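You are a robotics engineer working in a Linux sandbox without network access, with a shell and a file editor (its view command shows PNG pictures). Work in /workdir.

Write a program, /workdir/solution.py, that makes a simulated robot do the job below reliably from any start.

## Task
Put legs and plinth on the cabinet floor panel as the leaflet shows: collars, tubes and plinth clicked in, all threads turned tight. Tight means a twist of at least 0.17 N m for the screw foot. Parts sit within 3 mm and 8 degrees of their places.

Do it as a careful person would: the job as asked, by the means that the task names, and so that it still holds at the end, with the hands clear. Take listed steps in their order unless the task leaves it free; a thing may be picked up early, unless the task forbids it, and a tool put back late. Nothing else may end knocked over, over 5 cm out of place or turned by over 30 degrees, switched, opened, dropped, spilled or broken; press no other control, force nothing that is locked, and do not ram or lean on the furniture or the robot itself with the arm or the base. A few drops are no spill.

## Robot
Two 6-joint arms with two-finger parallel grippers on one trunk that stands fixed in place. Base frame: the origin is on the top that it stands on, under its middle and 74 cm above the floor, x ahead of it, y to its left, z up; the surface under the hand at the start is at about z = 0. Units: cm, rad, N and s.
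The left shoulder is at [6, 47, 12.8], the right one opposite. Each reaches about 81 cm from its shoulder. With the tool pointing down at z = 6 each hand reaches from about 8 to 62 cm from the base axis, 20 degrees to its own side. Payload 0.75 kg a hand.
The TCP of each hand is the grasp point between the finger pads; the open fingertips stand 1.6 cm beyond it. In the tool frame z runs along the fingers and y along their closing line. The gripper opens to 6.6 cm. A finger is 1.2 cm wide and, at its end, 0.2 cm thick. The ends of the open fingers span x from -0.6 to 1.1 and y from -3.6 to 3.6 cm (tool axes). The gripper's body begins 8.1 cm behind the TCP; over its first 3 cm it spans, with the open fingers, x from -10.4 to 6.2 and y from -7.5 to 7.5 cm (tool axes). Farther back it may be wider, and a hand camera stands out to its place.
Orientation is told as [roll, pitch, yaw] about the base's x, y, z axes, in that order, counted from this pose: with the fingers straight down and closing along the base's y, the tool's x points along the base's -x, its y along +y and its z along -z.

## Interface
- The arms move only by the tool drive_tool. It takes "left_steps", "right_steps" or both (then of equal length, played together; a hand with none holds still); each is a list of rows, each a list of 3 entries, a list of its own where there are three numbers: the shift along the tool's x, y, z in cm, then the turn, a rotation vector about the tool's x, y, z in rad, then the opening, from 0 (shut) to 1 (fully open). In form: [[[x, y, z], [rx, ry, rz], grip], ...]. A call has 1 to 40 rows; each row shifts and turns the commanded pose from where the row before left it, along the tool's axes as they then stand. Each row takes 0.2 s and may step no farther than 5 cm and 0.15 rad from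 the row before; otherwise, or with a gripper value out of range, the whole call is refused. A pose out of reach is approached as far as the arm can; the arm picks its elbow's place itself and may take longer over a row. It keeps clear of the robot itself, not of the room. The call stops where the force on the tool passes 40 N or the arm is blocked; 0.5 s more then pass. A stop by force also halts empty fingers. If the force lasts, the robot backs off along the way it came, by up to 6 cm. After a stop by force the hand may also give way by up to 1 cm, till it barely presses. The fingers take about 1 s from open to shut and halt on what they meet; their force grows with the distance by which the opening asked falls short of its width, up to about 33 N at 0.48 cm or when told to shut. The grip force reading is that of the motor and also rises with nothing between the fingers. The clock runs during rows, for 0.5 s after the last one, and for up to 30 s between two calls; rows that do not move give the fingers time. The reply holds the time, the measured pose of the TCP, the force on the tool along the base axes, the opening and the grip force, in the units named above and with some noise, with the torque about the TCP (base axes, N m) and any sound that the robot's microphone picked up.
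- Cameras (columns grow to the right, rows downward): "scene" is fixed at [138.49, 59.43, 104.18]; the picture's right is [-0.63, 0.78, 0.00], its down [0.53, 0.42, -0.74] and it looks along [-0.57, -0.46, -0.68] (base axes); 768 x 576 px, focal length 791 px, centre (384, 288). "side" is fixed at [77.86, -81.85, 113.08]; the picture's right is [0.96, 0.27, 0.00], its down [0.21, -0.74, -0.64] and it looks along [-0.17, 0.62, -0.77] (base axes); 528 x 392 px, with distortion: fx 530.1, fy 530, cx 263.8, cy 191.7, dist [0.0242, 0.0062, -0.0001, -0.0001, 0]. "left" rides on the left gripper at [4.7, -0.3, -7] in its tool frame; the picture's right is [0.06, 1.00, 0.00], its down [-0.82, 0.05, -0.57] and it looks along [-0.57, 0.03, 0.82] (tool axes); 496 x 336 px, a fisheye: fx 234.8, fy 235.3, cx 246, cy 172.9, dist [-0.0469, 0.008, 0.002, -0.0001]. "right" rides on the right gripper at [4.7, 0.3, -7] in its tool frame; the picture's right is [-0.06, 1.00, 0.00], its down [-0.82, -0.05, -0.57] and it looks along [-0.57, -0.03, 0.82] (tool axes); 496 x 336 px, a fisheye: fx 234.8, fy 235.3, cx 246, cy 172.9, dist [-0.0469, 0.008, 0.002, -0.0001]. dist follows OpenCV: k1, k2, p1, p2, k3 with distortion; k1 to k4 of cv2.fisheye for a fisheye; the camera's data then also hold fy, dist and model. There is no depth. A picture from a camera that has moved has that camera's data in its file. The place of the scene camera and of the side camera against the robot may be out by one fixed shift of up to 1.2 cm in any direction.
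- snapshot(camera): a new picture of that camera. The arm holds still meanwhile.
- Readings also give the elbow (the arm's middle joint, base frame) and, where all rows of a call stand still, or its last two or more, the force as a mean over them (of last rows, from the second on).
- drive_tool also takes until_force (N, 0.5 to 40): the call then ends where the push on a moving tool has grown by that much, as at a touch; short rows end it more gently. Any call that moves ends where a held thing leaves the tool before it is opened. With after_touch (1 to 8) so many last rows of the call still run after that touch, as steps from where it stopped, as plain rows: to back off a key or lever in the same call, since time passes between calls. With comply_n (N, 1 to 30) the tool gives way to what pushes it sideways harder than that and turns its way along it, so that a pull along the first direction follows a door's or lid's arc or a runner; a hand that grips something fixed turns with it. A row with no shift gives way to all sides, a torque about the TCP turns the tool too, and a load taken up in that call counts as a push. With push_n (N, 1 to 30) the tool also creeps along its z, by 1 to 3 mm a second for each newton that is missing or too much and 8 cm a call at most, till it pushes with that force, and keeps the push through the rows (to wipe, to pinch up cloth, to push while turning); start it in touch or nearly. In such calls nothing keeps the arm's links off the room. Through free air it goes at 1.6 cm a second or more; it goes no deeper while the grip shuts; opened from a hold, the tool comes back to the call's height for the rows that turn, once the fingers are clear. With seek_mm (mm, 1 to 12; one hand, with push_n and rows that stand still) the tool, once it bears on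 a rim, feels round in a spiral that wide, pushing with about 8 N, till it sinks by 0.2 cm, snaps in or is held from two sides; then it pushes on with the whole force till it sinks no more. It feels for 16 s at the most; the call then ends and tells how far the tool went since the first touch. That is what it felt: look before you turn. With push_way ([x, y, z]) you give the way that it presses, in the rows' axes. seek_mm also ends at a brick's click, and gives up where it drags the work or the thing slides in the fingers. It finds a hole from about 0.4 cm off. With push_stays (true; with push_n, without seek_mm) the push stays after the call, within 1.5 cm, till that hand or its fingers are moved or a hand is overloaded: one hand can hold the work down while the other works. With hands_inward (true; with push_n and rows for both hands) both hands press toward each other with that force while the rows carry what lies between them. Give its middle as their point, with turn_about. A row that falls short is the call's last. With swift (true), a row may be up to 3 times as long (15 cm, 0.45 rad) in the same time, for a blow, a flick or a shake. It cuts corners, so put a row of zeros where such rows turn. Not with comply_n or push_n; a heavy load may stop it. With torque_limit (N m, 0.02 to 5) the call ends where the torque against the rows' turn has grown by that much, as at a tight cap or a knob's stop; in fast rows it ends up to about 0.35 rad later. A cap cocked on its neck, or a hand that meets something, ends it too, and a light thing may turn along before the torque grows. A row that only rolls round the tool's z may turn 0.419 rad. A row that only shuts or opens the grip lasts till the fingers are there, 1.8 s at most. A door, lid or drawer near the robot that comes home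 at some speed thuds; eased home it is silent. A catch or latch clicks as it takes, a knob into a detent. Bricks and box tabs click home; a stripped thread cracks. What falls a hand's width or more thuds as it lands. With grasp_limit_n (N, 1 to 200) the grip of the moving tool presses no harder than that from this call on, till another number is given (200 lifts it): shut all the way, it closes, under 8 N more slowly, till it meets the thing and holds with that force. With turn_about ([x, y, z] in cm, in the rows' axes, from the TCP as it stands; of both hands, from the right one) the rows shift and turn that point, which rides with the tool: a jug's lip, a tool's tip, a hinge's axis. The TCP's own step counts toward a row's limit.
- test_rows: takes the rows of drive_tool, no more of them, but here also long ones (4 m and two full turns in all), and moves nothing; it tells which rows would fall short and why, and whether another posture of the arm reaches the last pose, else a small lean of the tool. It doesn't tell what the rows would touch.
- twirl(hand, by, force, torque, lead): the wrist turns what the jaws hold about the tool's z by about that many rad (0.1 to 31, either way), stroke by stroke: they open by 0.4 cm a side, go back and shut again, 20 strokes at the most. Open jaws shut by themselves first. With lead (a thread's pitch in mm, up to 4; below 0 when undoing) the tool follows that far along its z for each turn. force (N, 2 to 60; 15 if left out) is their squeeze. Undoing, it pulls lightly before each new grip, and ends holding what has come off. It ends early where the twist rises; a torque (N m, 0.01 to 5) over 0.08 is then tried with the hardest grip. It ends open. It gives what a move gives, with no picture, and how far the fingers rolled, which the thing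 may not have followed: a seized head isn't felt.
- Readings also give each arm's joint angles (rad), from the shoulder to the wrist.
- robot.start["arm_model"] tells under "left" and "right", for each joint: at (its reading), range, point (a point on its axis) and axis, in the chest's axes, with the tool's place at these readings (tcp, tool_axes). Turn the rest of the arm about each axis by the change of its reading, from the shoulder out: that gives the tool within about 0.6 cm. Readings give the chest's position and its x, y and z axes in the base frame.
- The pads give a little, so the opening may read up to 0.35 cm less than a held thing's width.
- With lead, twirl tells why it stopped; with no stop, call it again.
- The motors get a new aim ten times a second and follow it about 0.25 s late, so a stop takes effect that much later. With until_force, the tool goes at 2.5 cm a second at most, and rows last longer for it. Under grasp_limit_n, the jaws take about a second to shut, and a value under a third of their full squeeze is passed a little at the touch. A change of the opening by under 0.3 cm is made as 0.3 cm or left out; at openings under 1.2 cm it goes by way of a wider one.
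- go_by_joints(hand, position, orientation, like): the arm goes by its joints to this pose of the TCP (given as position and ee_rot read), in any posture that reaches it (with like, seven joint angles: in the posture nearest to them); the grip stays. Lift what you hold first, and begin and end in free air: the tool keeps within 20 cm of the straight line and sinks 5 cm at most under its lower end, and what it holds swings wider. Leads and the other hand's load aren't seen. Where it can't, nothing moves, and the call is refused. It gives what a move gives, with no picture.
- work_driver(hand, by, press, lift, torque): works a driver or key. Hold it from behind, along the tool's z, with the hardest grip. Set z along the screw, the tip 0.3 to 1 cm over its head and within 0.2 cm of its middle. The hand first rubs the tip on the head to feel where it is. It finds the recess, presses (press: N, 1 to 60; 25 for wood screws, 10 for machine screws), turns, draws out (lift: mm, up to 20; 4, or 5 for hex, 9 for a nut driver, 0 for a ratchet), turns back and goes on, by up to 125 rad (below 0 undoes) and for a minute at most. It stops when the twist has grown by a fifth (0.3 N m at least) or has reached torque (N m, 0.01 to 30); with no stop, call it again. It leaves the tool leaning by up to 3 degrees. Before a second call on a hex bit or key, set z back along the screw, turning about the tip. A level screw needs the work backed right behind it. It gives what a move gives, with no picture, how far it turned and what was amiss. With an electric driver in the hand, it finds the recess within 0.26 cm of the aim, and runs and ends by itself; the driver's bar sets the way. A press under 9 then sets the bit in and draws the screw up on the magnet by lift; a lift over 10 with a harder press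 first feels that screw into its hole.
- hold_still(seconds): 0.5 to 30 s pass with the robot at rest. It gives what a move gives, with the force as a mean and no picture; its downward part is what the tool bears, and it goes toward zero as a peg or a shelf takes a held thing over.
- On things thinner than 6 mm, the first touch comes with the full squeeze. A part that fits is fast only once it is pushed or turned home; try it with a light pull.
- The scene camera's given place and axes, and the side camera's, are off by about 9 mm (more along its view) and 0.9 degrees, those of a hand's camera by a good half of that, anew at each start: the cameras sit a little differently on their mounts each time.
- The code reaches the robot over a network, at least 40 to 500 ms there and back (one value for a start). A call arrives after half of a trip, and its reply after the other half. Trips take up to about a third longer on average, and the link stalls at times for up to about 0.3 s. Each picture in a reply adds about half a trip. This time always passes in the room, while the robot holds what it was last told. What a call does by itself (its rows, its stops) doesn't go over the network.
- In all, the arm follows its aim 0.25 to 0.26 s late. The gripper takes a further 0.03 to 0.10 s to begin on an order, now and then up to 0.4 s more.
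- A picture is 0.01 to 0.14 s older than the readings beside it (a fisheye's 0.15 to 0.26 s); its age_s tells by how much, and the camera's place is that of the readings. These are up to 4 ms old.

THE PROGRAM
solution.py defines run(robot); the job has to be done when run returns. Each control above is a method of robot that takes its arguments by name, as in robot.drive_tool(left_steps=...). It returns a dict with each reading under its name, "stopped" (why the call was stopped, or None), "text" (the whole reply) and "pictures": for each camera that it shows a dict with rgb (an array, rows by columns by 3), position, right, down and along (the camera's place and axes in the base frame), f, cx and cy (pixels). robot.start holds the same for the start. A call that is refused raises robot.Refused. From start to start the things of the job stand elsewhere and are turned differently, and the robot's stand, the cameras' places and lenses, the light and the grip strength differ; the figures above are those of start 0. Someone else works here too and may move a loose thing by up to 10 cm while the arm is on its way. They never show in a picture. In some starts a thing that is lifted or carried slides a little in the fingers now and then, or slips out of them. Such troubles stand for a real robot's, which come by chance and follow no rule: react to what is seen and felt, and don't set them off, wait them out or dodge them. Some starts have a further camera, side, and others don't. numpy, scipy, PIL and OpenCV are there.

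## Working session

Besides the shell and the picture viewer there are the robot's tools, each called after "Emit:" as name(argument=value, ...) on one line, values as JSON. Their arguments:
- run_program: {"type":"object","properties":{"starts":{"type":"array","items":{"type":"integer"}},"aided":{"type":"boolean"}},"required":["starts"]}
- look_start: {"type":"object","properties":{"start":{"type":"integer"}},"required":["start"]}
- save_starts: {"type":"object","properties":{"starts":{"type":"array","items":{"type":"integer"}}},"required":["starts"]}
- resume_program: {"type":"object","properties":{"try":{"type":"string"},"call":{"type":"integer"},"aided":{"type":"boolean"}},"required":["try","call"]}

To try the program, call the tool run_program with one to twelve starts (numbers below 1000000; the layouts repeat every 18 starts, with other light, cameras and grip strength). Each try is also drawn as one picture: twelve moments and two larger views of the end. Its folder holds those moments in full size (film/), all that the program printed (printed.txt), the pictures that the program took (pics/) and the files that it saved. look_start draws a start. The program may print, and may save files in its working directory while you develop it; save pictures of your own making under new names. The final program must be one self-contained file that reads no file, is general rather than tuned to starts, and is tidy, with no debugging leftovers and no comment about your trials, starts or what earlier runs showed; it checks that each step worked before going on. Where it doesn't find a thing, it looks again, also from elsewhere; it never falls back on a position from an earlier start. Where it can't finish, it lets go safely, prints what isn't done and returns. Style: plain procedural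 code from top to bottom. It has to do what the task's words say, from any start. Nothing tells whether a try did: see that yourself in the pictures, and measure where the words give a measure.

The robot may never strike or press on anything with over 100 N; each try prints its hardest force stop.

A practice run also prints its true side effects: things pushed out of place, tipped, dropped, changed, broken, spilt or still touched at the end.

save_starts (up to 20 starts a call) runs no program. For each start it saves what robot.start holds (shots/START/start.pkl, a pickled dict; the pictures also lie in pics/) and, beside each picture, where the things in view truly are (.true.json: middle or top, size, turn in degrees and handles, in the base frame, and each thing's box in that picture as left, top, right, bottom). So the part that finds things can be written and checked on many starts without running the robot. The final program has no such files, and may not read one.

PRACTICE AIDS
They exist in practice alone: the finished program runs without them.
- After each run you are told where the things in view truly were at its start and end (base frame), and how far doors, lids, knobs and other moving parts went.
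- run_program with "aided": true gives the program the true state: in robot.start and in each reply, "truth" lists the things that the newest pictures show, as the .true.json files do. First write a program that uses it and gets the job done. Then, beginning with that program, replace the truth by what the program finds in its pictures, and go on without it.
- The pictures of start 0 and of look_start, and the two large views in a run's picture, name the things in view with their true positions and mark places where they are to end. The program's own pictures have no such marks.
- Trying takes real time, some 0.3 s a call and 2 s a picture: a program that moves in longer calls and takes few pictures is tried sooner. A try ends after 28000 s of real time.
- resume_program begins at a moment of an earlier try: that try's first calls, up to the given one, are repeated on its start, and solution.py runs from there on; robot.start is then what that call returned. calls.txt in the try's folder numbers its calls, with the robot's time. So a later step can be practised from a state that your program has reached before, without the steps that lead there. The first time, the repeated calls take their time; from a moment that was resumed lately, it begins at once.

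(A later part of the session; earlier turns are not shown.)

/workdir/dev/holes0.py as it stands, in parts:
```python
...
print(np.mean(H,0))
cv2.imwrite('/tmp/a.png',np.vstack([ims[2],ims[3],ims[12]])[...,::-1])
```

```bash
cd /workdir; cut -c1-330 runs/004_start12/printed.txt | sed -n '23,45p'; ls runs/004_start12 runs/004_start12/pics | tr '\n' ' '; cat > dev/mont.py <<'EOF'
import sys, cv2, numpy as np
def mont(ims,cols,out='/tmp/a.png',scale=1.0,labels=None):
    ims=[cv2.imread(i) if isinstance(i,str) else i for i in ims]
    ims=[cv2.resize(i,None,fx=scale,fy=scale,interpolation=cv2.INTER_CUBIC if scale>1 else cv2.INTER_AREA) for i in ims]
    h=max(i.shape[0] for i in ims); w=max(i.shape[1] for i in ims)
    rows=-(-len(ims)//cols); M=np.zeros((rows*h,cols*w,3),'u1')
    for k,i in enumerate(ims):
        M[k//cols*h:k//cols*h+i.shape[0],k%cols*w:k%cols*w+i.shape[1]]=i
        if labels: cv2.putText(M,str(labels[k]),(k%cols*w+3,k//cols*h+14),0,.5,(0,255,255),1)
    cv2.imwrite(out,M)
if __name__=='__main__':
    f=sys.argv[3:]
    mont(f,int(sys.argv[1]),scale=float(sys.argv[2]),labels=[x.split('/')[-1][:-4] for x in f])
EOF
python3 dev/mont.py 3 1 $(ls runs/004_start12/pics/*right.png | tail -n +2) $(ls runs/004_start12/pics/*left.png | tail -n +3)
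```

```text
dict_keys(['stopped', 'text', 't', 'left_position', 'left_ee_rot', 'left_ft_force', 'left_moment', 'left_width', 'left_gripper_force', 'left_joint angles', 'left_elbow', 'right_position', 'right_ee_rot', 'right_ft_force', 'right_moment', 'right_width', 'right_gripper_force', 'right_joint angles', 'right_elbow', "left joints allo
right t 4.5 real 1.63 cmd [ 42. -25.  26.] err [-0.43  0.2   0.21] [ 0.206 -0.018 -0.172] None [] [-14.9, -7.6, -10.3] [0.557, 0.222, 0.0, 1.168, 0.003, 1.751, 0.059]
  snap 0.93 ['stopped', 'text', 'taken', 'truth', 'pictures'] [{'name': 'grey kit board', 'centre': [55.0, 5.5, 1.6], 'size': [80.0, 31.0, 3.1], 'yaw': 90.0, 'tilt': 0, 'foot_top_z': [0.0, 3.1]}]
right t 6.8 real 1.89 cmd [ 50. -25.  16.] err [-0.46  0.11  0.21] [-0.026  0.692  0.133] None [] [-17.6, -8.1, -4.2] [0.468, 0.476, 0.0, 1.112, 0.005, 1.566, 0.0]
  snap 0.96 ['stopped', 'text', 'taken', 'truth', 'pictures'] [{'name': 'grey kit board', 'centre': [55.0, 5.5, 1.6], 'size': [80.0, 31.0, 3.1], 'yaw': 90.0, 'tilt': 0, 'foot_top_z': [0.0, 3.1]}]
right t 9.5 real 2.15 cmd [ 55. -10.  16.] err [-0.09 -0.12  0.1 ] [-0.244  0.677 -0.185] None [] [-19.0, -16.5, -5.6] [0.646, 0.696, 0.0, 0.787, 0.002, 1.271, 0.002]
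  snap 0.96 ['stopped', 'text', 'taken', 'truth', 'pictures'] [{'name': 'cabinet floor panel', 'centre': [59.2, 5.5, 1.8], 'size': [38.0, 21.0, 1.8], 'yaw': 90.0, 'tilt': 0, 'foot_top_z': [0.9, 2.7]}]
right t 11.8 real 1.75 cmd [ 60. -11.  16.] err [-0.07  0.26 -2.59] [-1.149  2.126  0.18 ] None [] [21.1, 13.1, 1.4] [0.592, 0.654, 0.0, 1.04, 0.003, 0.787, 0.0]
  snap 0.79 ['stopped', 'text', 'taken', 'truth', 'pictures'] [{'name': 'cabinet floor panel', 'centre': [59.2, 5.5, 1.8], 'size': [38.0, 21.0, 1.8], 'yaw': 90.0, 'tilt': 0, 'foot_top_z': [0.9, 2.7]}]
right t 13.5 real 1.39 cmd [64.7 -8.  12. ] err [-0.23  0.06 -0.13] [-0.133  0.736  0.075] None [] [-24.7, -16.7, -3.3] [0.588, 0.878, 0.0, 0.717, 0.005, 0.808, -0.002]
  snap 0.73 ['stopped', 'text', 'taken', 'truth', 'pictures'] [{'name': 'cabinet floor panel', 'centre': [59.2, 5.5, 1.8], 'size': [38.0, 21.0, 1.8], 'yaw': 90.0, 'tilt': 0, 'foot_top_z': [0.9, 2.7]}]
right t 15.5 real 1.61 cmd [55. -8. 14.] err [ 0.33  0.18 -2.37] [-0.833  1.46  -0.11 ] None [] [21.7, 16.4, 0.3] [0.67, 0.707, 0.0, 0.941, 0.003, 1.023, -0.002]
  snap 0.76 ['stopped', 'text', 'taken', 'truth', 'pictures'] [{'name': 'cabinet floor panel', 'centre': [59.2, 5.5, 1.8], 'size': [38.0, 21.0, 1.8], 'yaw': 90.0, 'tilt': 0, 'foot_top_z': [0.9, 2.7]}]
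right t 20.9 real 3.73 cmd [55. -8. 22.] err [ 0.05  0.26 -2.73] [-1.634  2.129  0.014] None [] [2.8, 3.9, -5.4] [0.675, 0.628, 0.0, 0.853, -0.002, 1.108, -1.497]
right t 24.5 real 3.21 cmd [55. -8. 22.] err [ 0.19  0.27 -1.97] [-1.016  1.584 -0.137] None [] [18.6, 14.3, 4.7] [0.674, 0.627, 0.0, 0.836, 0.002, 1.112, -2.896]
  snap 0.89 ['stopped', 'text', 'taken', 'truth', 'pictures'] [{'name': 'cabinet floor panel', 'centre': [59.2, 5.5, 1.8], 'size': [38.0, 21.0, 1.8], 'yaw': 90.0, 'tilt': 0, 'foot_top_z': [0.9, 2.7]}]
right t 29.3 real 2.98 cmd [55. -8. 22.] err [ 0.19  0.23 -1.97] [-1.258  1.483  0.385] None [] [3.6, 2.6, -2.1] [0.672, 0.623, 0.0, 0.84, 0.002, 1.112, -1.508]
right t 33.7 real 3.64 cmd [ 42. -25.  26.] err [ 0.48  0.49 -1.03] [-0.17   1.019  0.57 ] None [] [16.4, 10.9, 6.5] [0.55, 0.264, 0.0, 1.148, 0.005, 1.747, 0.04]
left t 35.0 real 1.32 cmd [42. 25. 20.] err [ 0.18  0.02 -0.71] [0.221 1.139 0.436] None [] [16.8, -9.9, 4.9] [0.543, 0.236, 0.0, 1.381, 0.007, 1.546, 0.0]
  snap 0.74 ['stopped', 'text', 'taken', 'truth', 'pictures'] [{'name': 'grey kit board', 'centre': [55.0, 5.5, 1.6], 'size': [80.0, 31.0, 3.1], 'yaw': 90.0, 'tilt': 0, 'foot_top_z': [0.0, 3.1]}]
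left t 37.4 real 1.66 cmd [46. 36. 14.] err [-0.05 -0.11  0.07] [-0.697  0.49  -0.206] None [] [8.2, -3.1, 4.1] [0.265, 0.22, 0.0, 1.578, 0.014, 1.351, -0.012]
  snap 0.69 ['stopped', 'text', 'taken', 'truth', 'pictures'] [{'name': 'grey kit board', 'centre': [55.0, 5.5, 1.6], 'size': [80.0, 31.0, 3.1], 'yaw': 90.0, 'tilt': 0, 'foot_top_z': [0.0, 3.1]}]
left t 39.8 real 1.68 cmd [58. 36. 10.] err [-0.42 -0.01  0.16] [-1.068 -0.063 -0.377] None [] [-23.1, 3.6, -4.8] [0.204, 0.646, 0.0, 1.026, 0.017, 1.466, -0.014]
runs/004_start12: calls.txt film film.png log.pkl pics printed.txt solution.py  runs/004_start12/pics: 000_left.json 000_left.png 000_right.json 000_right.png 000_scene.json 000_scene.png 000_side.json 000_side.png 003_right.json 003_right.png 006_right.json 006_right.png 008_right.json 008_right.png 010_right.json 010_right.png 013_right.json 013_right.png 015_right.json 015_right.png 016_scene.json 016_scene.png 017_side.json 017_side.png 021_right.json 021_right.png 022_scene.json 022_scene.png 023_side.json 023_side.png 028_left.json 028_left.png 030_left.json 030_left.png 033_left.json 033_left.png 035_left.json 035_left.png 037_left.json 037_left.png 040_left.json 040_left.png 041_scene.json 041_scene.png 
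```

View /tmp/a.png

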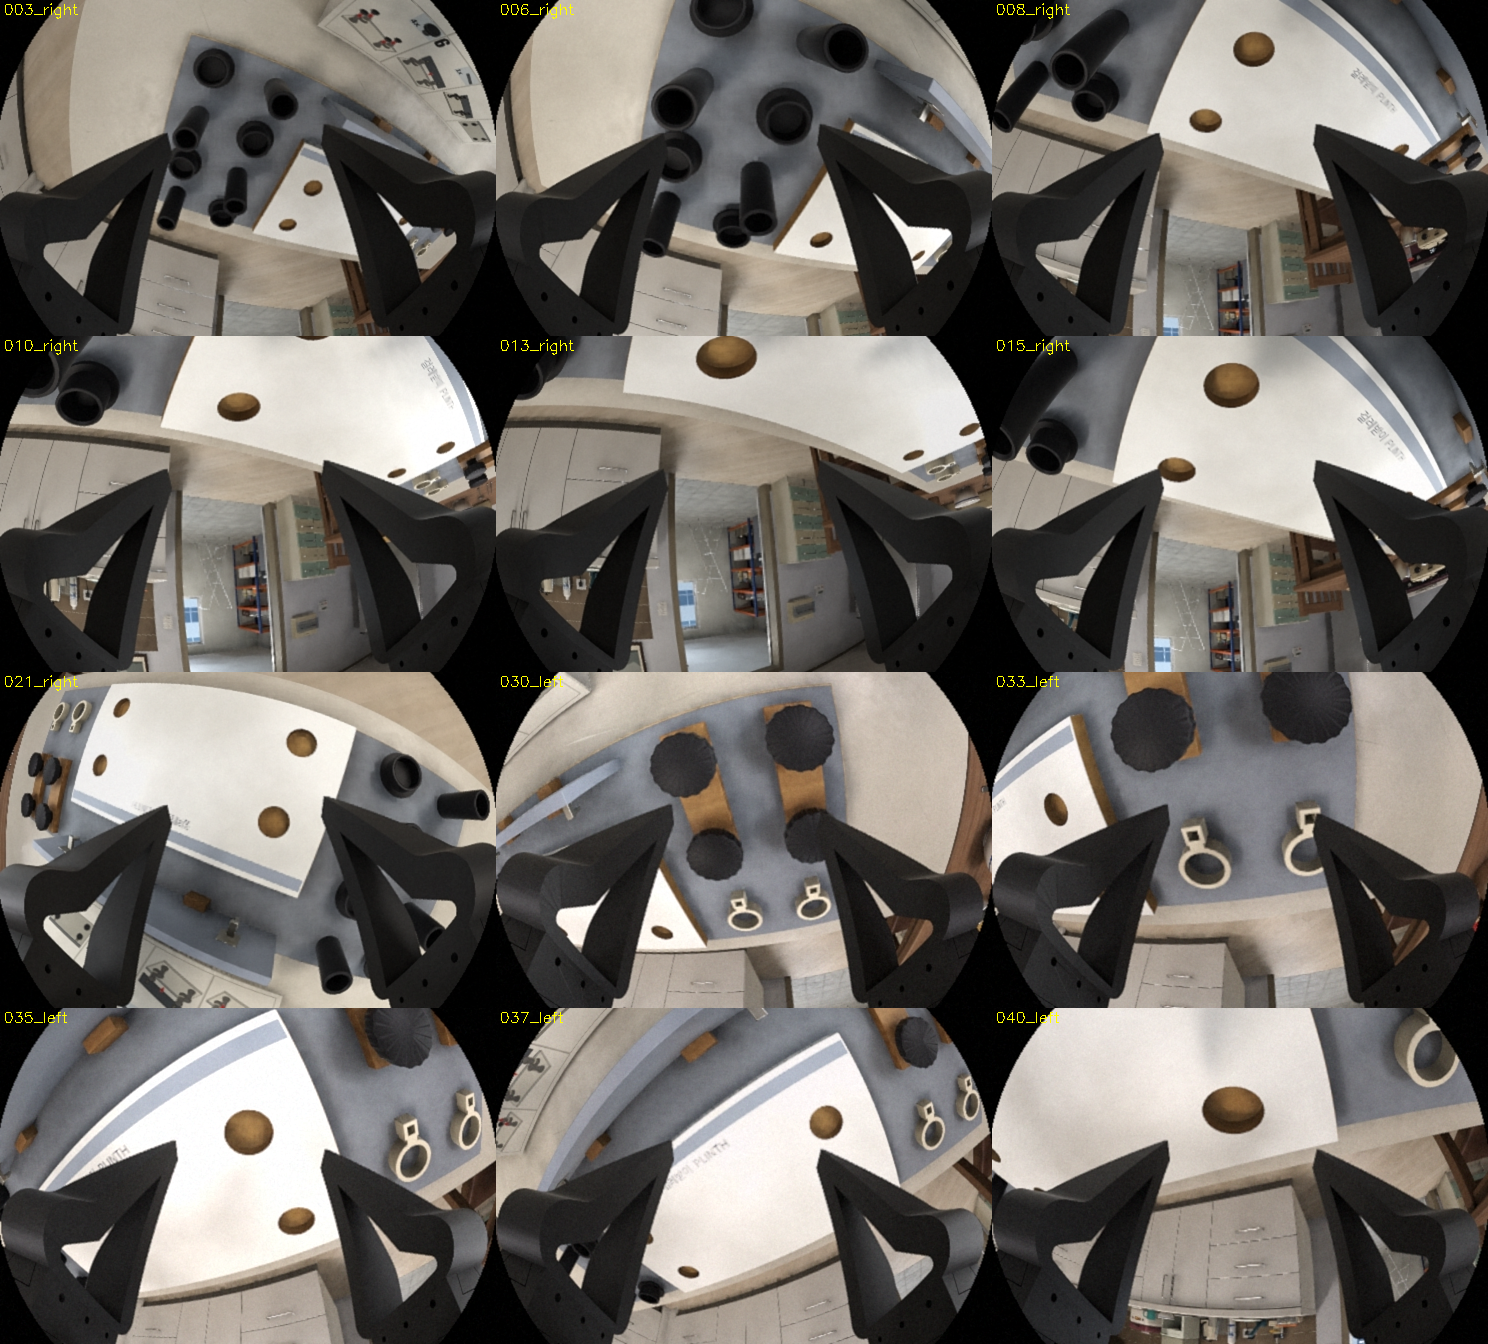

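```bash
cd /workdir; python3 - <<'EOF'
import cv2,sys
sys.path.insert(0,'dev')
from mont import mont
d='runs/004_start12/pics/'
mont([cv2.imread(d+'016_scene.png')[130:530,130:560],cv2.imread(d+'022_scene.png')[60:460,130:560],cv2.imread(d+'041_scene.png')[0:400,250:680],cv2.resize(cv2.imread(d+'017_side.png'),None,fx=1,fy=1)[:,50:480]],2,scale=1.7)
EOF
```

```text
(no output)
```

View /tmp/a.png

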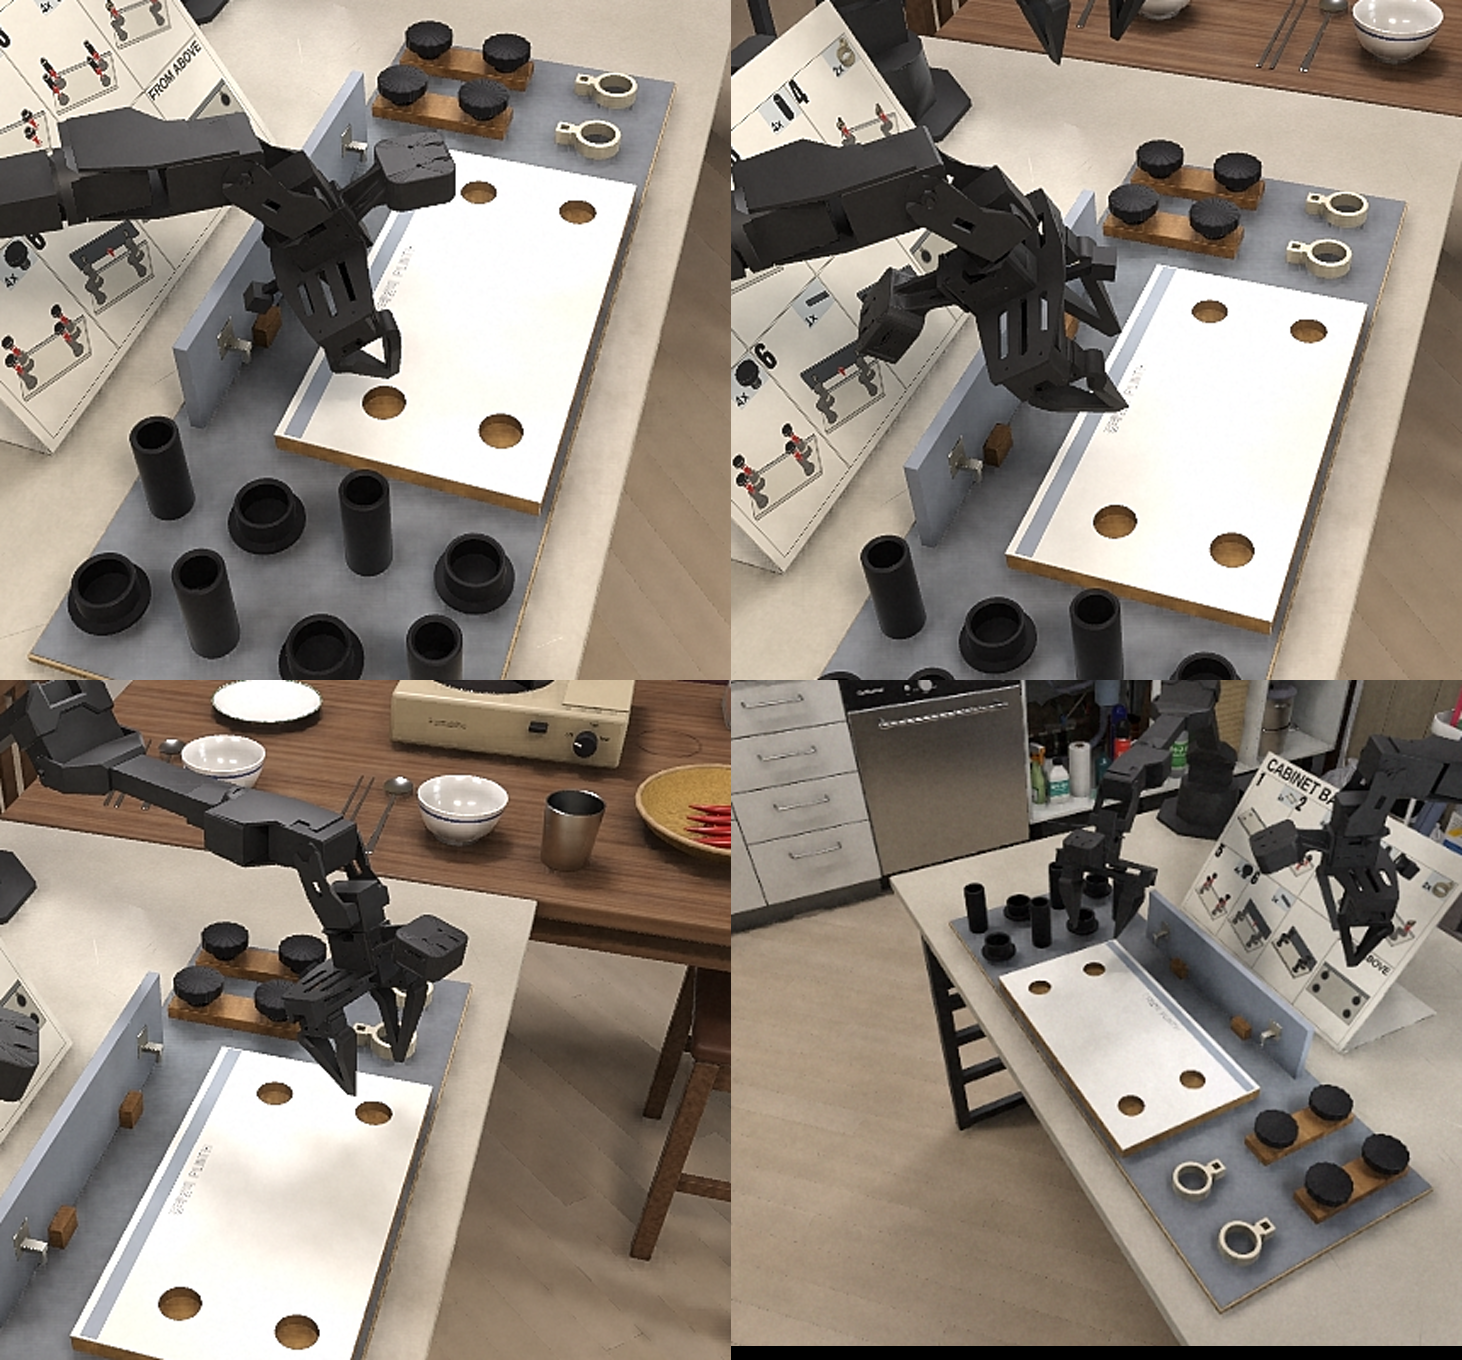

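```bash
cd /workdir; python3 dev/mont.py 6 0.5 $(for i in 0 1 2 3 4 5 6 7 8 9 11 12 13 14 15 16 17 18 19 20 21 22 23 58 77 100 213 999 4321 55555 123456 700001 900017 31337 27182; do echo shots/$i/pics/000_left.png; done)
```

```text
(no output)
```

View /tmp/a.png

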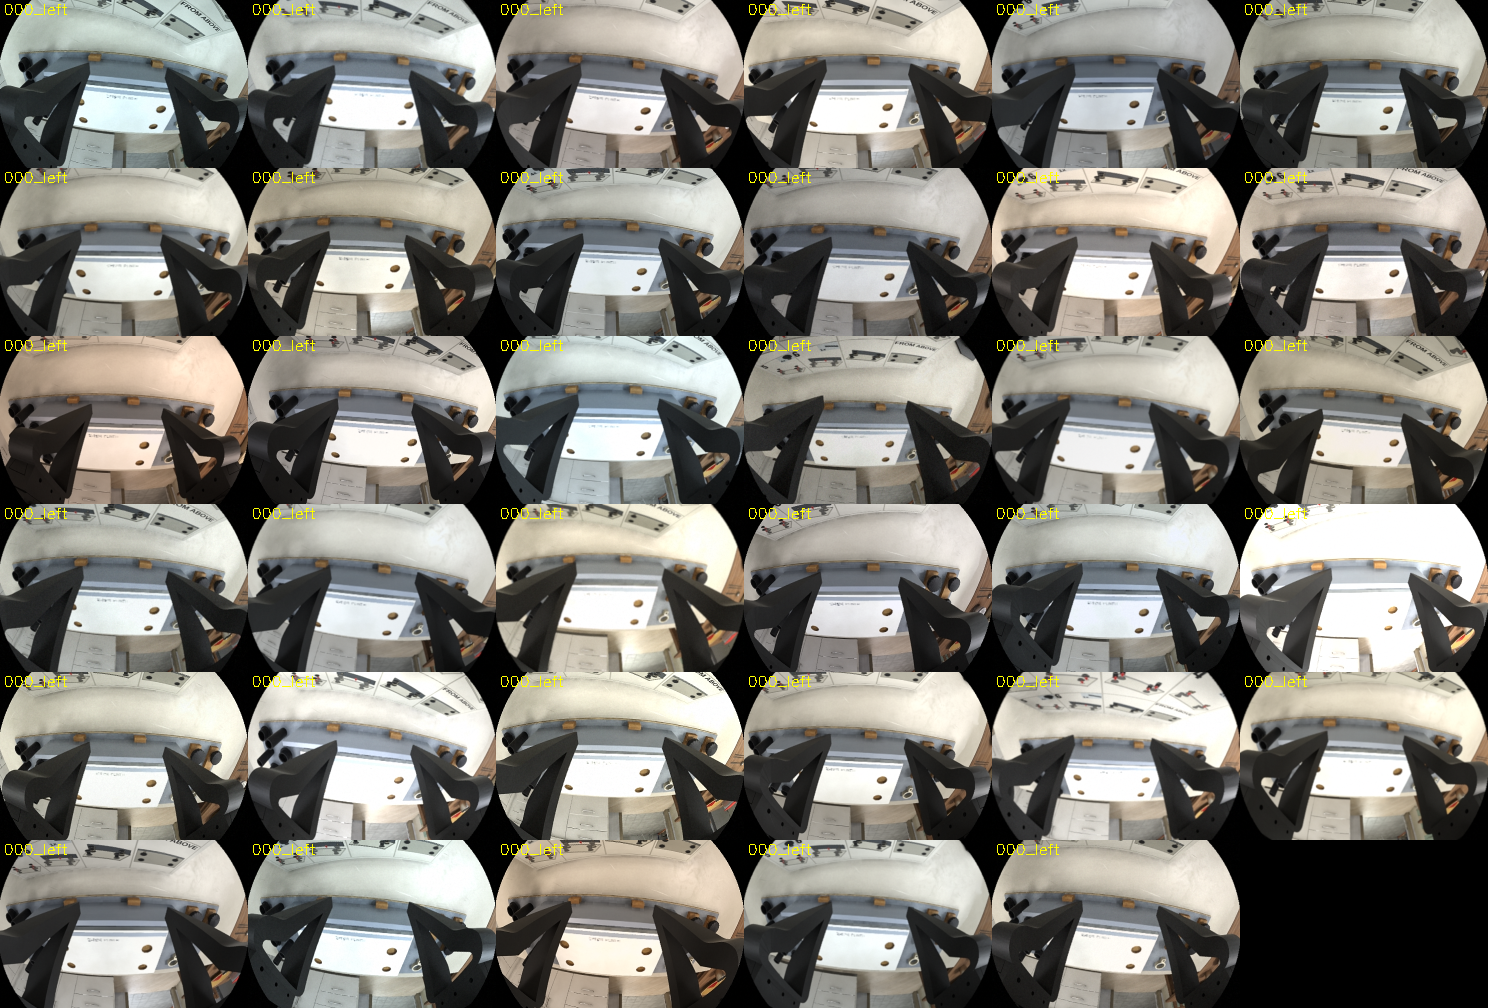

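```bash
cd /workdir; cat > dev/p1_geom.py <<'EOF'
import numpy as np
import cv2
from scipy.spatial import ConvexHull
from scipy.spatial.transform import Rotation

# ---------------------------------------------------------------- poses (cm, rad)

UP = np.array([0.0, 0.0, 1.0])
TOOL_DOWN = np.diag([-1.0, 1.0, -1.0])


def unit(v):
    return v / (np.linalg.norm(v, axis=-1, keepdims=True) + 1e-12)


def rot(w):
    return Rotation.from_rotvec(np.asarray(w, float)).as_matrix()


def rotvec(R):
    return Rotation.from_matrix(R).as_rotvec()


def pose(p=(0, 0, 0), R=None):
    T = np.eye(4)
    T[:3, 3] = p
    if R is not None:
        T[:3, :3] = R
    return T


def inv(T):
    return pose(-T[:3, :3].T @ T[:3, 3], T[:3, :3].T)


def put(T, P):
    return np.asarray(P, float) @ T[:3, :3].T + T[:3, 3]


def nudged(T, d):
    """T shifted by d[:3] and turned about its own origin by d[3:], both in the outer frame."""
    return pose(T[:3, 3] + d[:3], rot(d[3:]) @ T[:3, :3])


def shifted(T, d):
    return pose(T[:3, 3] + np.asarray(d, float), T[:3, :3])


def gap(A, B):
    """The nudge that takes pose B to pose A."""
    return np.r_[A[:3, 3] - B[:3, 3], rotvec(A[:3, :3] @ B[:3, :3].T)]


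def yaw_of(T):
    return np.arctan2(T[1, 0], T[0, 0])


def lean_of(T):
    return np.arccos(np.clip(T[2, 2], -1, 1))


def wrap(a):
    return (a + np.pi) % (2 * np.pi) - np.pi


# ---------------------------------------------------------------- cameras

def camera_pose(pic):
    u, _, vt = np.linalg.svd(np.array([pic["right"], pic["down"], pic["along"]], float).T)
    return pose(pic["position"], u @ vt)


def bend(pic, r):
    """Distance from the picture's centre, in focal lengths, of a ray at angle r to the axis."""
    k = pic.get("dist", np.zeros(5))
    if pic.get("model") == "fisheye":
        s = r * r
        return r * (1 + s * (k[0] + s * (k[1] + s * (k[2] + s * k[3]))))
    t = np.tan(np.minimum(r, 1.2))
    return t * (1 + t * t * (k[0] + t * t * k[1]))


def project(pic, P):
    """Pixels of points given in the camera's frame."""
    rho = np.hypot(P[..., 0], P[..., 1]) + 1e-9
    s = bend(pic, np.minimum(np.arctan2(rho, P[..., 2]), 1.7)) / rho
    return np.stack([pic["cx"] - 0.5 + pic["f"] * s * P[..., 0],
                     pic["cy"] - 0.5 + pic.get("fy", pic["f"]) * s * P[..., 1]], -1)


def rays(pic, uv):
    """Unit rays in the camera's frame through pixels."""
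    x = (uv[..., 0] + 0.5 - pic["cx"]) / pic["f"]
    y = (uv[..., 1] + 0.5 - pic["cy"]) / pic.get("fy", pic["f"])
    d = np.hypot(x, y) + 1e-9
    table = np.linspace(0, 1.5 if pic.get("model") == "fisheye" else 1.1, 1500)
    r = np.interp(d, bend(pic, table), table)
    return np.stack([np.sin(r) * x / d, np.sin(r) * y / d, np.cos(r)], -1)


def in_picture(pic, uv, margin=3):
    h, w = pic["rgb"].shape[:2]
    ok = (uv[..., 0] > margin) & (uv[..., 0] < w - 1 - margin) & (uv[..., 1] > margin) & (uv[..., 1] < h - 1 - margin)
    if pic.get("model") == "fisheye":
        ok &= np.hypot(uv[..., 0] - pic["cx"], uv[..., 1] - pic["cy"]) < 0.5 * w - 3 - margin
    return ok


def sample(image, uv):
    m = np.ascontiguousarray(uv, np.float32)
    return cv2.remap(image, m, None, cv2.INTER_LINEAR, borderMode=cv2.BORDER_REPLICATE)
EOF
cat > dev/explore2.py <<'EOF'
import numpy as np, time, pickle
from scipy.spatial.transform import Rotation as Rot
np.set_printoptions(precision=3,suppress=True,linewidth=200)
R0=np.diag([-1.,1,-1])
SH={'left':np.array([6,47,12.8]),'right':np.array([6,-47,12.8])}
def pose(r,h): return np.array(r[h+'_position'],float), Rot.from_euler('xyz',r[h+'_ee_rot']).as_matrix()@R0
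def ori(az,tilt,roll=0): return Rot.from_euler('ZYZ',[az,-tilt,roll]).as_matrix()@R0
def rows(p0,Ra,p1,Rb,g,step=2.5,rs=0.1):
    w=Rot.from_matrix(Ra.T@Rb).as_rotvec(); n=int(max(1,np.ceil(np.linalg.norm(p1-p0)/step),np.ceil(np.linalg.norm(w)/rs)))
    out=[];R=Ra
    for i in range(n):
        out.append([list(R.T@(p1-p0)/n),list(w/n),g]); R=R@Rot.from_rotvec(w/n).as_matrix()
    return out
def run(robot):
    cmd={h:pose(robot.start,h) for h in SH}
    log=[]
    def go(h,p,R,g=1.,snap=True,tag=''):
        p=np.array(p,float); t=time.time()
        r=robot.drive_tool(**{h+'_steps':rows(*cmd[h],p,R,g)})
        cmd[h]=(p,R); s=None
        if snap:
            r=robot.hold_still(seconds=0.5)
            s=robot.snapshot(camera=h)
        log.append((tag,h,p,R,r,s))
        return r
    def az(h,p): return np.arctan2(p[1]-SH[h][1],p[0]-SH[h][0])
    go('left',[42,30,28],ori(-0.4,0),snap=False)
    go('right',[42,-25,28],ori(0.5,0))
    for p,t in [([50,-25,16],0),([56,-20,16],.3),([60,-26,16],.4),([62,-12,16],.65),([55,-6,16],.4)]:
        go('right',p,ori(az('right',p),t),tag='view')
    # step response
    p=np.array([60,-6,18.]); a=az('right',p); R=ori(a,.7)
    go('right',p,R,tag='view')
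    for k in range(5): log.append(('still','right',p,R,robot.hold_still(seconds=0.5),None))
    for d in [np.array([0,0,-1.]),np.array([np.cos(a),np.sin(a),0]),np.array([-np.sin(a),np.cos(a),0])]:
        st=.4 if d[2] else .15
        for k in [1]*8+[-1]*16+[1]*8:
            p=p+d*k*st; go('right',p,R,snap=False,tag='step')
        go('right',p,R,tag='view')
    go('right',[42,-25,28],ori(0.5,0),snap=False)
    for p,t,y in [([44,30,18],0,0),([48,36,12],0,0),([58,36,8],0.1,0),([62,36,8],0.4,0),([55,19,12],0,0),([52,14,18],0.2,-1.),([50,14,16],0.2,-2.)]:
        go('left',p,ori(az('left',p),t,y),tag='view')
    p=[50,16,16]; go('left',p,ori(az('left',p),0.1,-2.3),tag='view')
    p=[51,17,9]; go('left',p,ori(az('left',p),0.0,-2.3),tag='view')
    p=[51,17,14]; go('left',p,ori(az('left',p),0.0,-1.2),snap=False)
    p=[54,12,9]
    for g in [1,.8,.6,.4,.2,0]:
        go('left',p,ori(az('left',p),0.15,-.3),g=g,snap=False); go('left',p,ori(az('left',p),0.15,-.3),g=g,tag='finger')
    pickle.dump(log,open('log.pkl','wb'))
EOF
cp dev/explore2.py solution.py
```

```text
(no output)
```

Emit:
run_program(starts=[3])

```text
start 3: the program ran to its end; ended at 185 s after 185 calls; force stops 0; side effects: none; picture: runs/005_start3/film.png
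truly, at the start (base frame, cm): plinth clip middle [63.5, 31.7, 1.7], turned 90.0 degrees; plinth clip middle [63.5, 40.7, 1.7], turned 90.0 degrees; leg collar middle [66.7, -20.5, 2.6], turned 90.0 degrees; leg tube middle [66.7, -29.5, 5.0], turned 90.0 degrees; screw foot middle [52.5, 31.7, 3.0], turned 90.0 degrees; leg collar middle [58.9, -29.5, 2.6], turned 90.0 degrees; leg tube middle [58.9, -20.5, 5.0], turned 90.0 degrees; screw foot middle [43.8, 31.7, 3.0], turned 90.0 degrees; leg collar middle [51.1, -20.5, 2.6], turned 90.0 degrees; leg tube middle [51.1, -29.5, 5.0], turned 90.0 degrees; screw foot middle [52.5, 40.7, 3.0], turned 90.0 degrees; leg collar middle [43.3, -29.5, 2.6], turned 90.0 degrees; leg tube middle [43.3, -20.5, 5.0], turned 90.0 degrees; screw foot middle [43.8, 40.7, 3.0], turned 90.0 degrees; plinth middle [42.9, 5.5, 5.5], turned 90.0 degrees; leg leaflet middle [20.8, 3.4, 13.3], turned 79.0 degrees
truly, at the end (base frame, cm): plinth clip middle [63.5, 31.7, 1.7], turned 90.0 degrees; plinth clip middle [63.5, 40.7, 1.7], turned 90.0 degrees; leg collar middle [66.7, -20.5, 2.6], turned 90.0 degrees; leg tube middle [66.7, -29.5, 5.0], turned 90.0 degrees; screw foot middle [52.5, 31.7, 3.0], turned 90.0 degrees; leg collar middle [58.9, -29.5, 2.6], turned 90.0 degrees; leg tube middle [58.9, -20.5, 5.0], turned 90.0 degrees; screw foot middle [43.8, 31.7, 3.0], turned 90.0 degrees; leg collar middle [51.1, -20.5, 2.6], turned 90.0 degrees; leg tube middle [51.1, -29.5, 5.0], turned 90.0 degrees; screw foot middle [52.5, 40.7, 3.0], turned 90.0 degrees; leg collar middle [43.3, -29.5, 2.6], turned 90.0 degrees; leg tube middle [43.3, -20.5, 5.0], turned 90.0 degrees; screw foot middle [43.8, 40.7, 3.0], turned 90.0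 degrees; plinth middle [42.9, 5.5, 5.5], turned 90.0 degrees; grey kit board middle [55.0, 5.5, 1.6], turned 90.0 degrees
```

```bash
cd /workdir; cat > dev/p2_kin.py <<'EOF'

# ---------------------------------------------------------------- the arms' kinematics

JOINTS = [0, 1, 3, 4, 5, 6]


def arm_from_model(model, chest):
    points = put(chest, np.array(model["point"])[JOINTS])
    axes = unit(np.array(model["axis"])[JOINTS] @ chest[:3, :3].T)
    u, _, vt = np.linalg.svd(np.array(model["tool_axes"]).T)
    return {"at": np.array(model["at"])[JOINTS], "range": np.array(model["range"])[JOINTS],
            "points": points, "axes": axes, "tool": chest @ pose(model["tcp"], u @ vt)}


def forward(arm, q):
    """The tool's pose and its Jacobian at joint angles q."""
    T = np.eye(4)
    points, axes = [], []
    for point, axis, R in zip(arm["points"], arm["axes"], rot(arm["axes"] * (q - arm["at"])[:, None])):
        points.append(put(T, point))
        axes.append(T[:3, :3] @ axis)
        T = T @ pose(point - R @ point, R)
    T = T @ arm["tool"]
    axes = np.array(axes)
    return T, np.vstack([np.cross(axes, T[:3, 3] - np.array(points)).T, axes.T])


def inverse(arm, T, q):
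    """Joint angles near q for a tool pose, and how far they fall short of it."""
    scale = np.array([1, 1, 1, 20, 20, 20.0])
    for _ in range(60):
        now, J = forward(arm, q)
        e = gap(T, now) * scale
        if np.linalg.norm(e) < 1e-3:
            break
        J = J * scale[:, None]
        step = np.linalg.solve(J.T @ J + 0.3 * np.eye(6), J.T @ e)
        q = np.clip(q + step * min(1, 0.3 / (np.abs(step).max() + 1e-9)), arm["range"][:, 0], arm["range"][:, 1])
        q[2] = max(q[2], 0.25)
    return q, np.linalg.norm(e)


def read_pose(reply, hand):
    return pose(reply[hand + "_position"], Rotation.from_euler("xyz", reply[hand + "_ee_rot"]).as_matrix() @ TOOL_DOWN)


def read_joints(reply, hand):
    return np.array(reply[hand + "_joint angles"], float)[JOINTS]
EOF
cat > dev/an1.py <<'EOF'
import pickle
exec(open('dev/p1_geom.py').read()); exec(open('dev/p2_kin.py').read())
np.set_printoptions(precision=2,suppress=True,linewidth=200)
s=pickle.load(open('shots/3/start.pkl','rb'))
arms={h:arm_from_model(s['arm_model'][h],pose(s['chest position'])) for h in('left','right')}
log=pickle.load(open('runs/005_start3/log.pkl','rb'))
k=0
for tag,h,p,R,r,sn in log:
    q=read_joints(r,h); T=read_pose(r,h)
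    qc,_=inverse(arms[h],pose(p,R),q); qr,_=inverse(arms[h],T,q)
    k+=1
    if tag=='step' and k%2: continue
    print(tag[:4],h[0],p,T[:3,3],'dq mrad',np.round((q-qc)*1000).astype(int),'fk',np.round(gap(forward(arms[h],q)[0],T)[:3],2),np.round(r[h+'_ft_force']).astype(int))
EOF
python3 dev/an1.py
```

```text
 l [42. 30. 28.] [42.28 30.15 26.77] dq mrad [-12  20  14  10  -6  -3] fk [0.03 0.01 0.03] [ 3 -2 -5]
 r [ 42. -25.  28.] [ 41.52 -24.9   28.11] dq mrad [  4 -16  19   7  -3   8] fk [-0.03 -0.05  0.02] [-15  -9 -12]
view r [ 50. -25.  16.] [ 49.82 -25.25  16.14] dq mrad [-7 -6  7  7  8 -6] fk [-0.   -0.07 -0.05] [-15  -7  -2]
view r [ 56. -20.  16.] [ 55.85 -20.49  15.97] dq mrad [-10  -6  12   9   6  -6] fk [ 0.01 -0.06 -0.09] [-18 -10  -4]
view r [ 60. -26.  16.] [ 60.09 -25.92  14.49] dq mrad [-3 29 -4 12  2 -9] fk [-0.   -0.01 -0.04] [19  7  4]
view r [ 62. -12.  16.] [ 61.93 -12.45  15.83] dq mrad [-7 -5  9 12 10 -4] fk [-0.05  0.07  0.  ] [-22 -14  -4]
view r [55. -6. 16.] [55.23 -6.32 15.19] dq mrad [ -8  24 -26   3  20  -6] fk [ 0.05 -0.03  0.05] [-14 -12  -5]
view r [60. -6. 18.] [60.26 -5.64 15.39] dq mrad [  1  62 -47   5  27  -2] fk [-0.04  0.04  0.04] [29 21  6]
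stil r [60. -6. 18.] [60.26 -5.66 15.42] dq mrad [ -1  62 -45   5  27  -2] fk [ 0.03 -0.07 -0.07] [25 19  5]
stil r [60. -6. 18.] [60.26 -5.68 15.43] dq mrad [ -1  60 -45   5  28  -2] fk [ 0.02 -0.05  0.05] [23 18  3]
stil r [60. -6. 18.] [60.26 -5.7  15.47] dq mrad [ -1  60 -43   3  27  -2] fk [ 0.02 -0.08 -0.07] [10  8 -2]
stil r [60. -6. 18.] [60.26 -5.7  15.53] dq mrad [ -1  59 -43   3  28  -2] fk [ 0.02 -0.08 -0.06] [10  8 -2]
stil r [60. -6. 18.] [60.27 -5.7  15.58] dq mrad [ -1  59 -43   3  28  -2] fk [ 0.01 -0.08 -0.11] [10  8 -1]
step r [60.  -6.  17.6] [60.32 -5.69 15.3 ] dq mrad [ -1  62 -54   3  33  -2] fk [ 0.01 -0.05 -0.01] [27 21  5]
step r [60.  -6.  16.8] [60.19 -5.78 14.1 ] dq mrad [ -1  54 -29   3  17  -2] fk [ 0.04 -0.04  0.02] [28 21  4]
step r [60. -6. 16.] [60.13 -5.83 13.36] dq mrad [ -1  51 -24   3  17  -1] fk [ 0.02 -0.05 -0.04] [27 21  3]
step r [60.  -6.  15.2] [60.15 -5.82 12.79] dq mrad [ -1  50 -28   2  18   1] fk [ 0.03 -0.06 -0.03] [27 20  2]
step r [60.  -6.  15.2] [60.05 -5.86 12.38] dq mrad [-1 47 -8  2  4  1] fk [ 0.04 -0.09 -0.09] [14 12 -3]
step r [60. -6. 16.] [59.96 -5.97 13.13] dq mrad [-1 42  0  2  5  1] fk [ 0.04 -0.04 -0.06] [ 0  0 -6]
step r [60.  -6.  16.8] [59.96 -5.97 14.  ] dq mrad [-1 37  7  2  3  1] fk [ 0.01 -0.06 -0.03] [-6 -5 -8]
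step r [60.  -6.  17.6] [59.99 -5.98 15.38] dq mrad [-1 30  3  2  3  1] fk [ 0.03 -0.01  0.05] [-7 -5 -6]
step r [60.  -6.  18.4] [60.02 -5.94 17.25] dq mrad [-1 19 -5  2  9  1] fk [ 0.01 -0.05 -0.03] [-19 -13  -9]
step r [60.  -6.  19.2] [59.97 -6.02 18.98] dq mrad [ -1   7 -11   2  13  -1] fk [ 0.01 -0.01  0.02] [-24 -18  -9]
step r [60. -6. 20.] [59.94 -6.04 20.  ] dq mrad [-1  3 -8  2 10 -1] fk [0.02 0.   0.03] [-25 -20 -10]
step r [60.  -6.  20.8] [59.95 -6.03 20.55] dq mrad [-1  3  0  2  7  1] fk [-0.01 -0.02 -0.03] [-24 -19 -10]
step r [60.  -6.  20.8] [60.06 -5.94 20.66] dq mrad [ -1  17 -31   2  21   1] fk [ 0.01 -0.02  0.04] [11  9  8]
step r [60. -6. 20.] [60.19 -5.83 18.26] dq mrad [ -1  41 -31   2  21  -1] fk [ 0.01 -0.02  0.02] [24 18  7]
step r [60.  -6.  19.2] [60.26 -5.79 17.08] dq mrad [ -1  49 -36   2  23  -1] fk [-0.01 -0.03 -0.  ] [22 17  5]
step r [60.  -6.  18.4] [60.11 -5.92 15.82] dq mrad [ -1  43 -12   2  12  -1] fk [0.02 0.01 0.03] [30 22  6]
view r [60. -6. 18.] [60.09 -5.91 15.42] dq mrad [-1 41 -7  2  9 -1] fk [ 0.01 -0.02 -0.01] [25 20  5]
step r [60.24 -5.82 18.  ] [60.18 -5.81 16.65] dq mrad [-1 15  7  2  3 -1] fk [ 0.01 -0.05 -0.04] [-17 -13  -8]
step r [60.48 -5.64 18.  ] [60.43 -5.63 17.93] dq mrad [-1  5 -9  2  9  1] fk [ 0.04 -0.03 -0.  ] [-25 -21  -9]
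step r [60.72 -5.46 18.  ] [60.66 -5.44 17.92] dq mrad [-1  3 -5  2  7  1] fk [ 0.04 -0.04  0.01] [-26 -20  -9]
step r [60.96 -5.27 18.  ] [60.88 -5.27 17.86] dq mrad [-1  1  1  2  5  1] fk [ 0.02 -0.06 -0.07] [-26 -19  -8]
step r [60.72 -5.46 18.  ] [60.83 -5.3  15.66] dq mrad [ -1  39 -12   2   7   1] fk [ 0.04 -0.05  0.05] [26 20  5]
step r [60.48 -5.64 18.  ] [60.59 -5.52 15.18] dq mrad [-1 43 -3  2  2  1] fk [ 0.02 -0.03 -0.02] [23 16  3]
step r [60.24 -5.82 18.  ] [60.38 -5.68 15.31] dq mrad [ -1  45 -12   2  10   1] fk [-0.   -0.04 -0.03] [24 19  4]
step r [60. -6. 18.] [60.12 -5.87 15.41] dq mrad [ -1  45 -12   2  11   1] fk [ 0.02 -0.03 -0.09] [28 22  5]
step r [59.76 -6.18 18.  ] [59.94 -6.01 15.35] dq mrad [ -1  47 -16   2  13   1] fk [-0.02 -0.06  0.02] [28 21  5]
step r [59.52 -6.36 18.  ] [59.77 -6.16 15.46] dq mrad [ -1  51 -29   2  19  -1] fk [-0.   -0.03  0.08] [28 22  5]
step r [59.28 -6.54 18.  ] [59.46 -6.41 15.55] dq mrad [ -1  46 -19   2  15  -1] fk [ 0.   -0.01  0.03] [27 20  5]
step r [59.04 -6.73 18.  ] [59.27 -6.55 15.51] dq mrad [ -1  49 -23   2  16  -1] fk [ 0.   -0.01 -0.04] [26 20  3]
step r [59.28 -6.54 18.  ] [59.3  -6.55 15.85] dq mrad [-1 29  4  2  5 -1] fk [-0.02 -0.01  0.02] [-9 -7 -8]
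step r [59.52 -6.36 18.  ] [59.47 -6.4  17.28] dq mrad [-1  9  1  2  7  1] fk [ 0.   -0.01  0.  ] [-18 -14  -8]
step r [59.76 -6.18 18.  ] [59.72 -6.2  17.94] dq mrad [-1  3 -6  2  9  1] fk [ 0.01 -0.02  0.03] [-24 -19  -8]
step r [60. -6. 18.] [59.91 -6.07 17.94] dq mrad [-1 -3  6  2  5  1] fk [-0.03 -0.03 -0.05] [-26 -18  -7]
view r [60. -6. 18.] [59.93 -6.05 17.97] dq mrad [-1 -3  2  2  4  1] fk [-0.01 -0.02  0.09] [-20 -15  -6]
step r [59.91 -5.88 18.  ] [59.89 -5.99 17.99] dq mrad [-1  1 -3  2  8 -1] fk [-0.02  0.01 -0.04] [-24 -20  -8]
step r [59.73 -5.64 18.  ] [59.86 -5.76 18.05] dq mrad [ -4   6 -15   4  13  -4] fk [-0.01 -0.02  0.01] [5 3 5]
step r [59.55 -5.4  18.  ] [59.72 -5.56 18.04] dq mrad [ -5   8 -17   4  13  -4] fk [ 0.04 -0.05 -0.03] [10  6  6]
step r [59.37 -5.16 18.  ] [59.41 -5.26 17.7 ] dq mrad [-2  7 -7  3 10 -1] fk [-0.02  0.02 -0.03] [-2 -2  0]
step r [59.37 -5.16 18.  ] [59.31 -5.12 17.68] dq mrad [ 1  7 -7  1 10  2] fk [-0.03  0.02 -0.01] [-15 -11  -4]
step r [59.55 -5.4  18.  ] [59.4  -5.28 17.66] dq mrad [ 4  8 -7 -1 10  3] fk [-0.02  0.04 -0.04] [-17 -12  -7]
step r [59.73 -5.64 18.  ] [59.61 -5.54 17.71] dq mrad [ 2  8 -8 -3 11  3] fk [ 0.02 -0.04 -0.06] [-13  -9  -5]
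step r [59.91 -5.88 18.  ] [59.85 -5.79 17.68] dq mrad [  2   8 -10  -1  10   0] fk [ 0.   -0.01  0.07] [-6 -3  0]
step r [60.09 -6.12 18.  ] [60.02 -6.   17.68] dq mrad [  2  10 -10   0  10   2] fk [-0.    0.   -0.07] [-17 -13  -5]
step r [60.27 -6.36 18.  ] [60.18 -6.2  17.69] dq mrad [  3  10 -10  -1  10   4] fk [ 0.01 -0.03 -0.08] [-10  -6  -3]
step r [60.45 -6.6  18.  ] [60.39 -6.44 17.7 ] dq mrad [  3  10 -12  -1  10   3] fk [-0.03  0.02 -0.  ] [-5 -3  0]
step r [60.63 -6.84 18.  ] [60.59 -6.7  17.67] dq mrad [  1   9 -11  -1  10   1] fk [ 0.02 -0.05  0.03] [-9 -7 -2]
step r [60.63 -6.84 18.  ] [60.71 -6.86 17.84] dq mrad [ -3   9 -14   1  13  -2] fk [ 0.03 -0.08 -0.05] [-12 -10  -3]
step r [60.45 -6.6  18.  ] [60.63 -6.74 17.84] dq mrad [ -4  10 -15   5  11  -4] fk [-0.02  0.03 -0.02] [-9 -9 -3]
step r [60.27 -6.36 18.  ] [60.4  -6.4  17.82] dq mrad [ -2  11 -17   4  13  -1] fk [-0.02 -0.01 -0.01] [-1 -1  3]
step r [60.09 -6.12 18.  ] [60.29 -6.23 17.7 ] dq mrad [ -5  11 -15   5  11  -3] fk [ 0.   -0.05  0.05] [12  9  6]
view r [60. -6. 18.] [60.17 -6.1  17.6 ] dq mrad [ -4  11 -12   5  10  -4] fk [-0.04 -0.    0.03] [-4 -4  0]
 r [ 42. -25.  28.] [ 42.54 -24.47  27.03] dq mrad [  3  29  -7   3 -10   1] fk [-0.02  0.01 -0.05] [18 11  9]
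view l [44. 30. 18.] [43.89 29.94 18.7 ] dq mrad [ -1 -13  -5   9   5   3] fk [-0.01 -0.03 -0.02] [ 1 -1  6]
view l [48. 36. 12.] [48.   35.86 12.93] dq mrad [ -3 -15 -10  14  10  -9] fk [ 0.04 -0.03  0.02] [ 1 -1  5]
view l [58. 36.  8.] [57.66 35.91  8.28] dq mrad [ -2 -12  10  17   5  -9] fk [-0.01 -0.06  0.01] [-15   2  -1]
view l [62. 36.  8.] [61.84 35.72  6.21] dq mrad [  1  39 -14  14  14  -4] fk [-0.    0.01 -0.05] [19 -3 -2]
view l [55. 19. 12.] [55.17 19.19 12.22] dq mrad [-8 -6  4 10 -6 -2] fk [-0.   -0.01 -0.02] [-2  2  2]
view l [52. 14. 18.] [52.21 14.09 16.2 ] dq mrad [-6 29  5  6 -4  1] fk [0.02 0.03 0.02] [ 24 -19   7]
view l [50. 14. 16.] [50.13 14.   14.5 ] dq mrad [-2 30 -2  6  0  4] fk [-0.03 -0.06 -0.08] [ 21 -15   3]
view l [50. 16. 16.] [49.89 15.88 16.36] dq mrad [ 1 -8  2  7 -1  4] fk [-0.02 -0.01 -0.01] [-19  13  -8]
view l [51. 17.  9.] [51.05 16.91  9.73] dq mrad [ -2  -7 -11   8   9  -1] fk [-0.   -0.01 -0.02] [-5  3  3]
 l [51. 17. 14.] [51.03 17.03 14.37] dq mrad [ -2 -11   7   4  -9  -7] fk [ 0.01 -0.04  0.02] [-19  13  -6]
 l [54. 12.  9.] [53.97 12.23  9.4 ] dq mrad [-5 -7  0  5  9 -6] fk [0.01 0.   0.01] [-21  16  -3]
fing l [54. 12.  9.] [54.03 12.19  9.41] dq mrad [-5 -4 -5  5  9 -3] fk [ 0.02 -0.01 -0.01] [-19  15  -3]
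 l [54. 12.  9.] [54.17 12.07  9.26] dq mrad [-5 -4 -2  7 -4 -3] fk [ 0.02 -0.04  0.08] [10 -6  5]
fing l [54. 12.  9.] [54.12 12.06  9.18] dq mrad [-5 -2  0  7 -4 -3] fk [ 0.03 -0.   -0.03] [ 8 -5  5]
 l [54. 12.  9.] [54.13 12.14  9.14] dq mrad [-3 -4  2  3 -4 -3] fk [-0.03 -0.09  0.07] [-12   9  -3]
fing l [54. 12.  9.] [54.12 12.12  9.14] dq mrad [-3 -2  2  3 -2 -3] fk [-0.05 -0.05 -0.06] [-11   8  -2]
 l [54. 12.  9.] [54.09 12.06  9.26] dq mrad [-3 -2 -3  5  2 -3] fk [-0.03 -0.03 -0.03] [-23  17  -5]
fing l [54. 12.  9.] [54.1  12.05  9.27] dq mrad [-3 -2 -5  7  2 -3] fk [-0.04 -0.07  0.03] [-19  14  -4]
 l [54. 12.  9.] [54.14 12.08  9.26] dq mrad [-3 -1 -7  3  3 -3] fk [-0.02 -0.05  0.04] [-2  2  0]
fing l [54. 12.  9.] [54.12 12.07  9.23] dq mrad [-3 -1 -5  3  3 -3] fk [-0.03 -0.02  0.01] [-2  3  1]
 l [54. 12.  9.] [54.08 12.04  9.22] dq mrad [-3 -1 -5  5  3 -3] fk [-0.01 -0.02  0.02] [ 8 -5  5]
fing l [54. 12.  9.] [54.06 12.05  9.19] dq mrad [-3 -1 -3  5  2 -3] fk [-0.01 -0.02 -0.02] [-19  13  -4]
```

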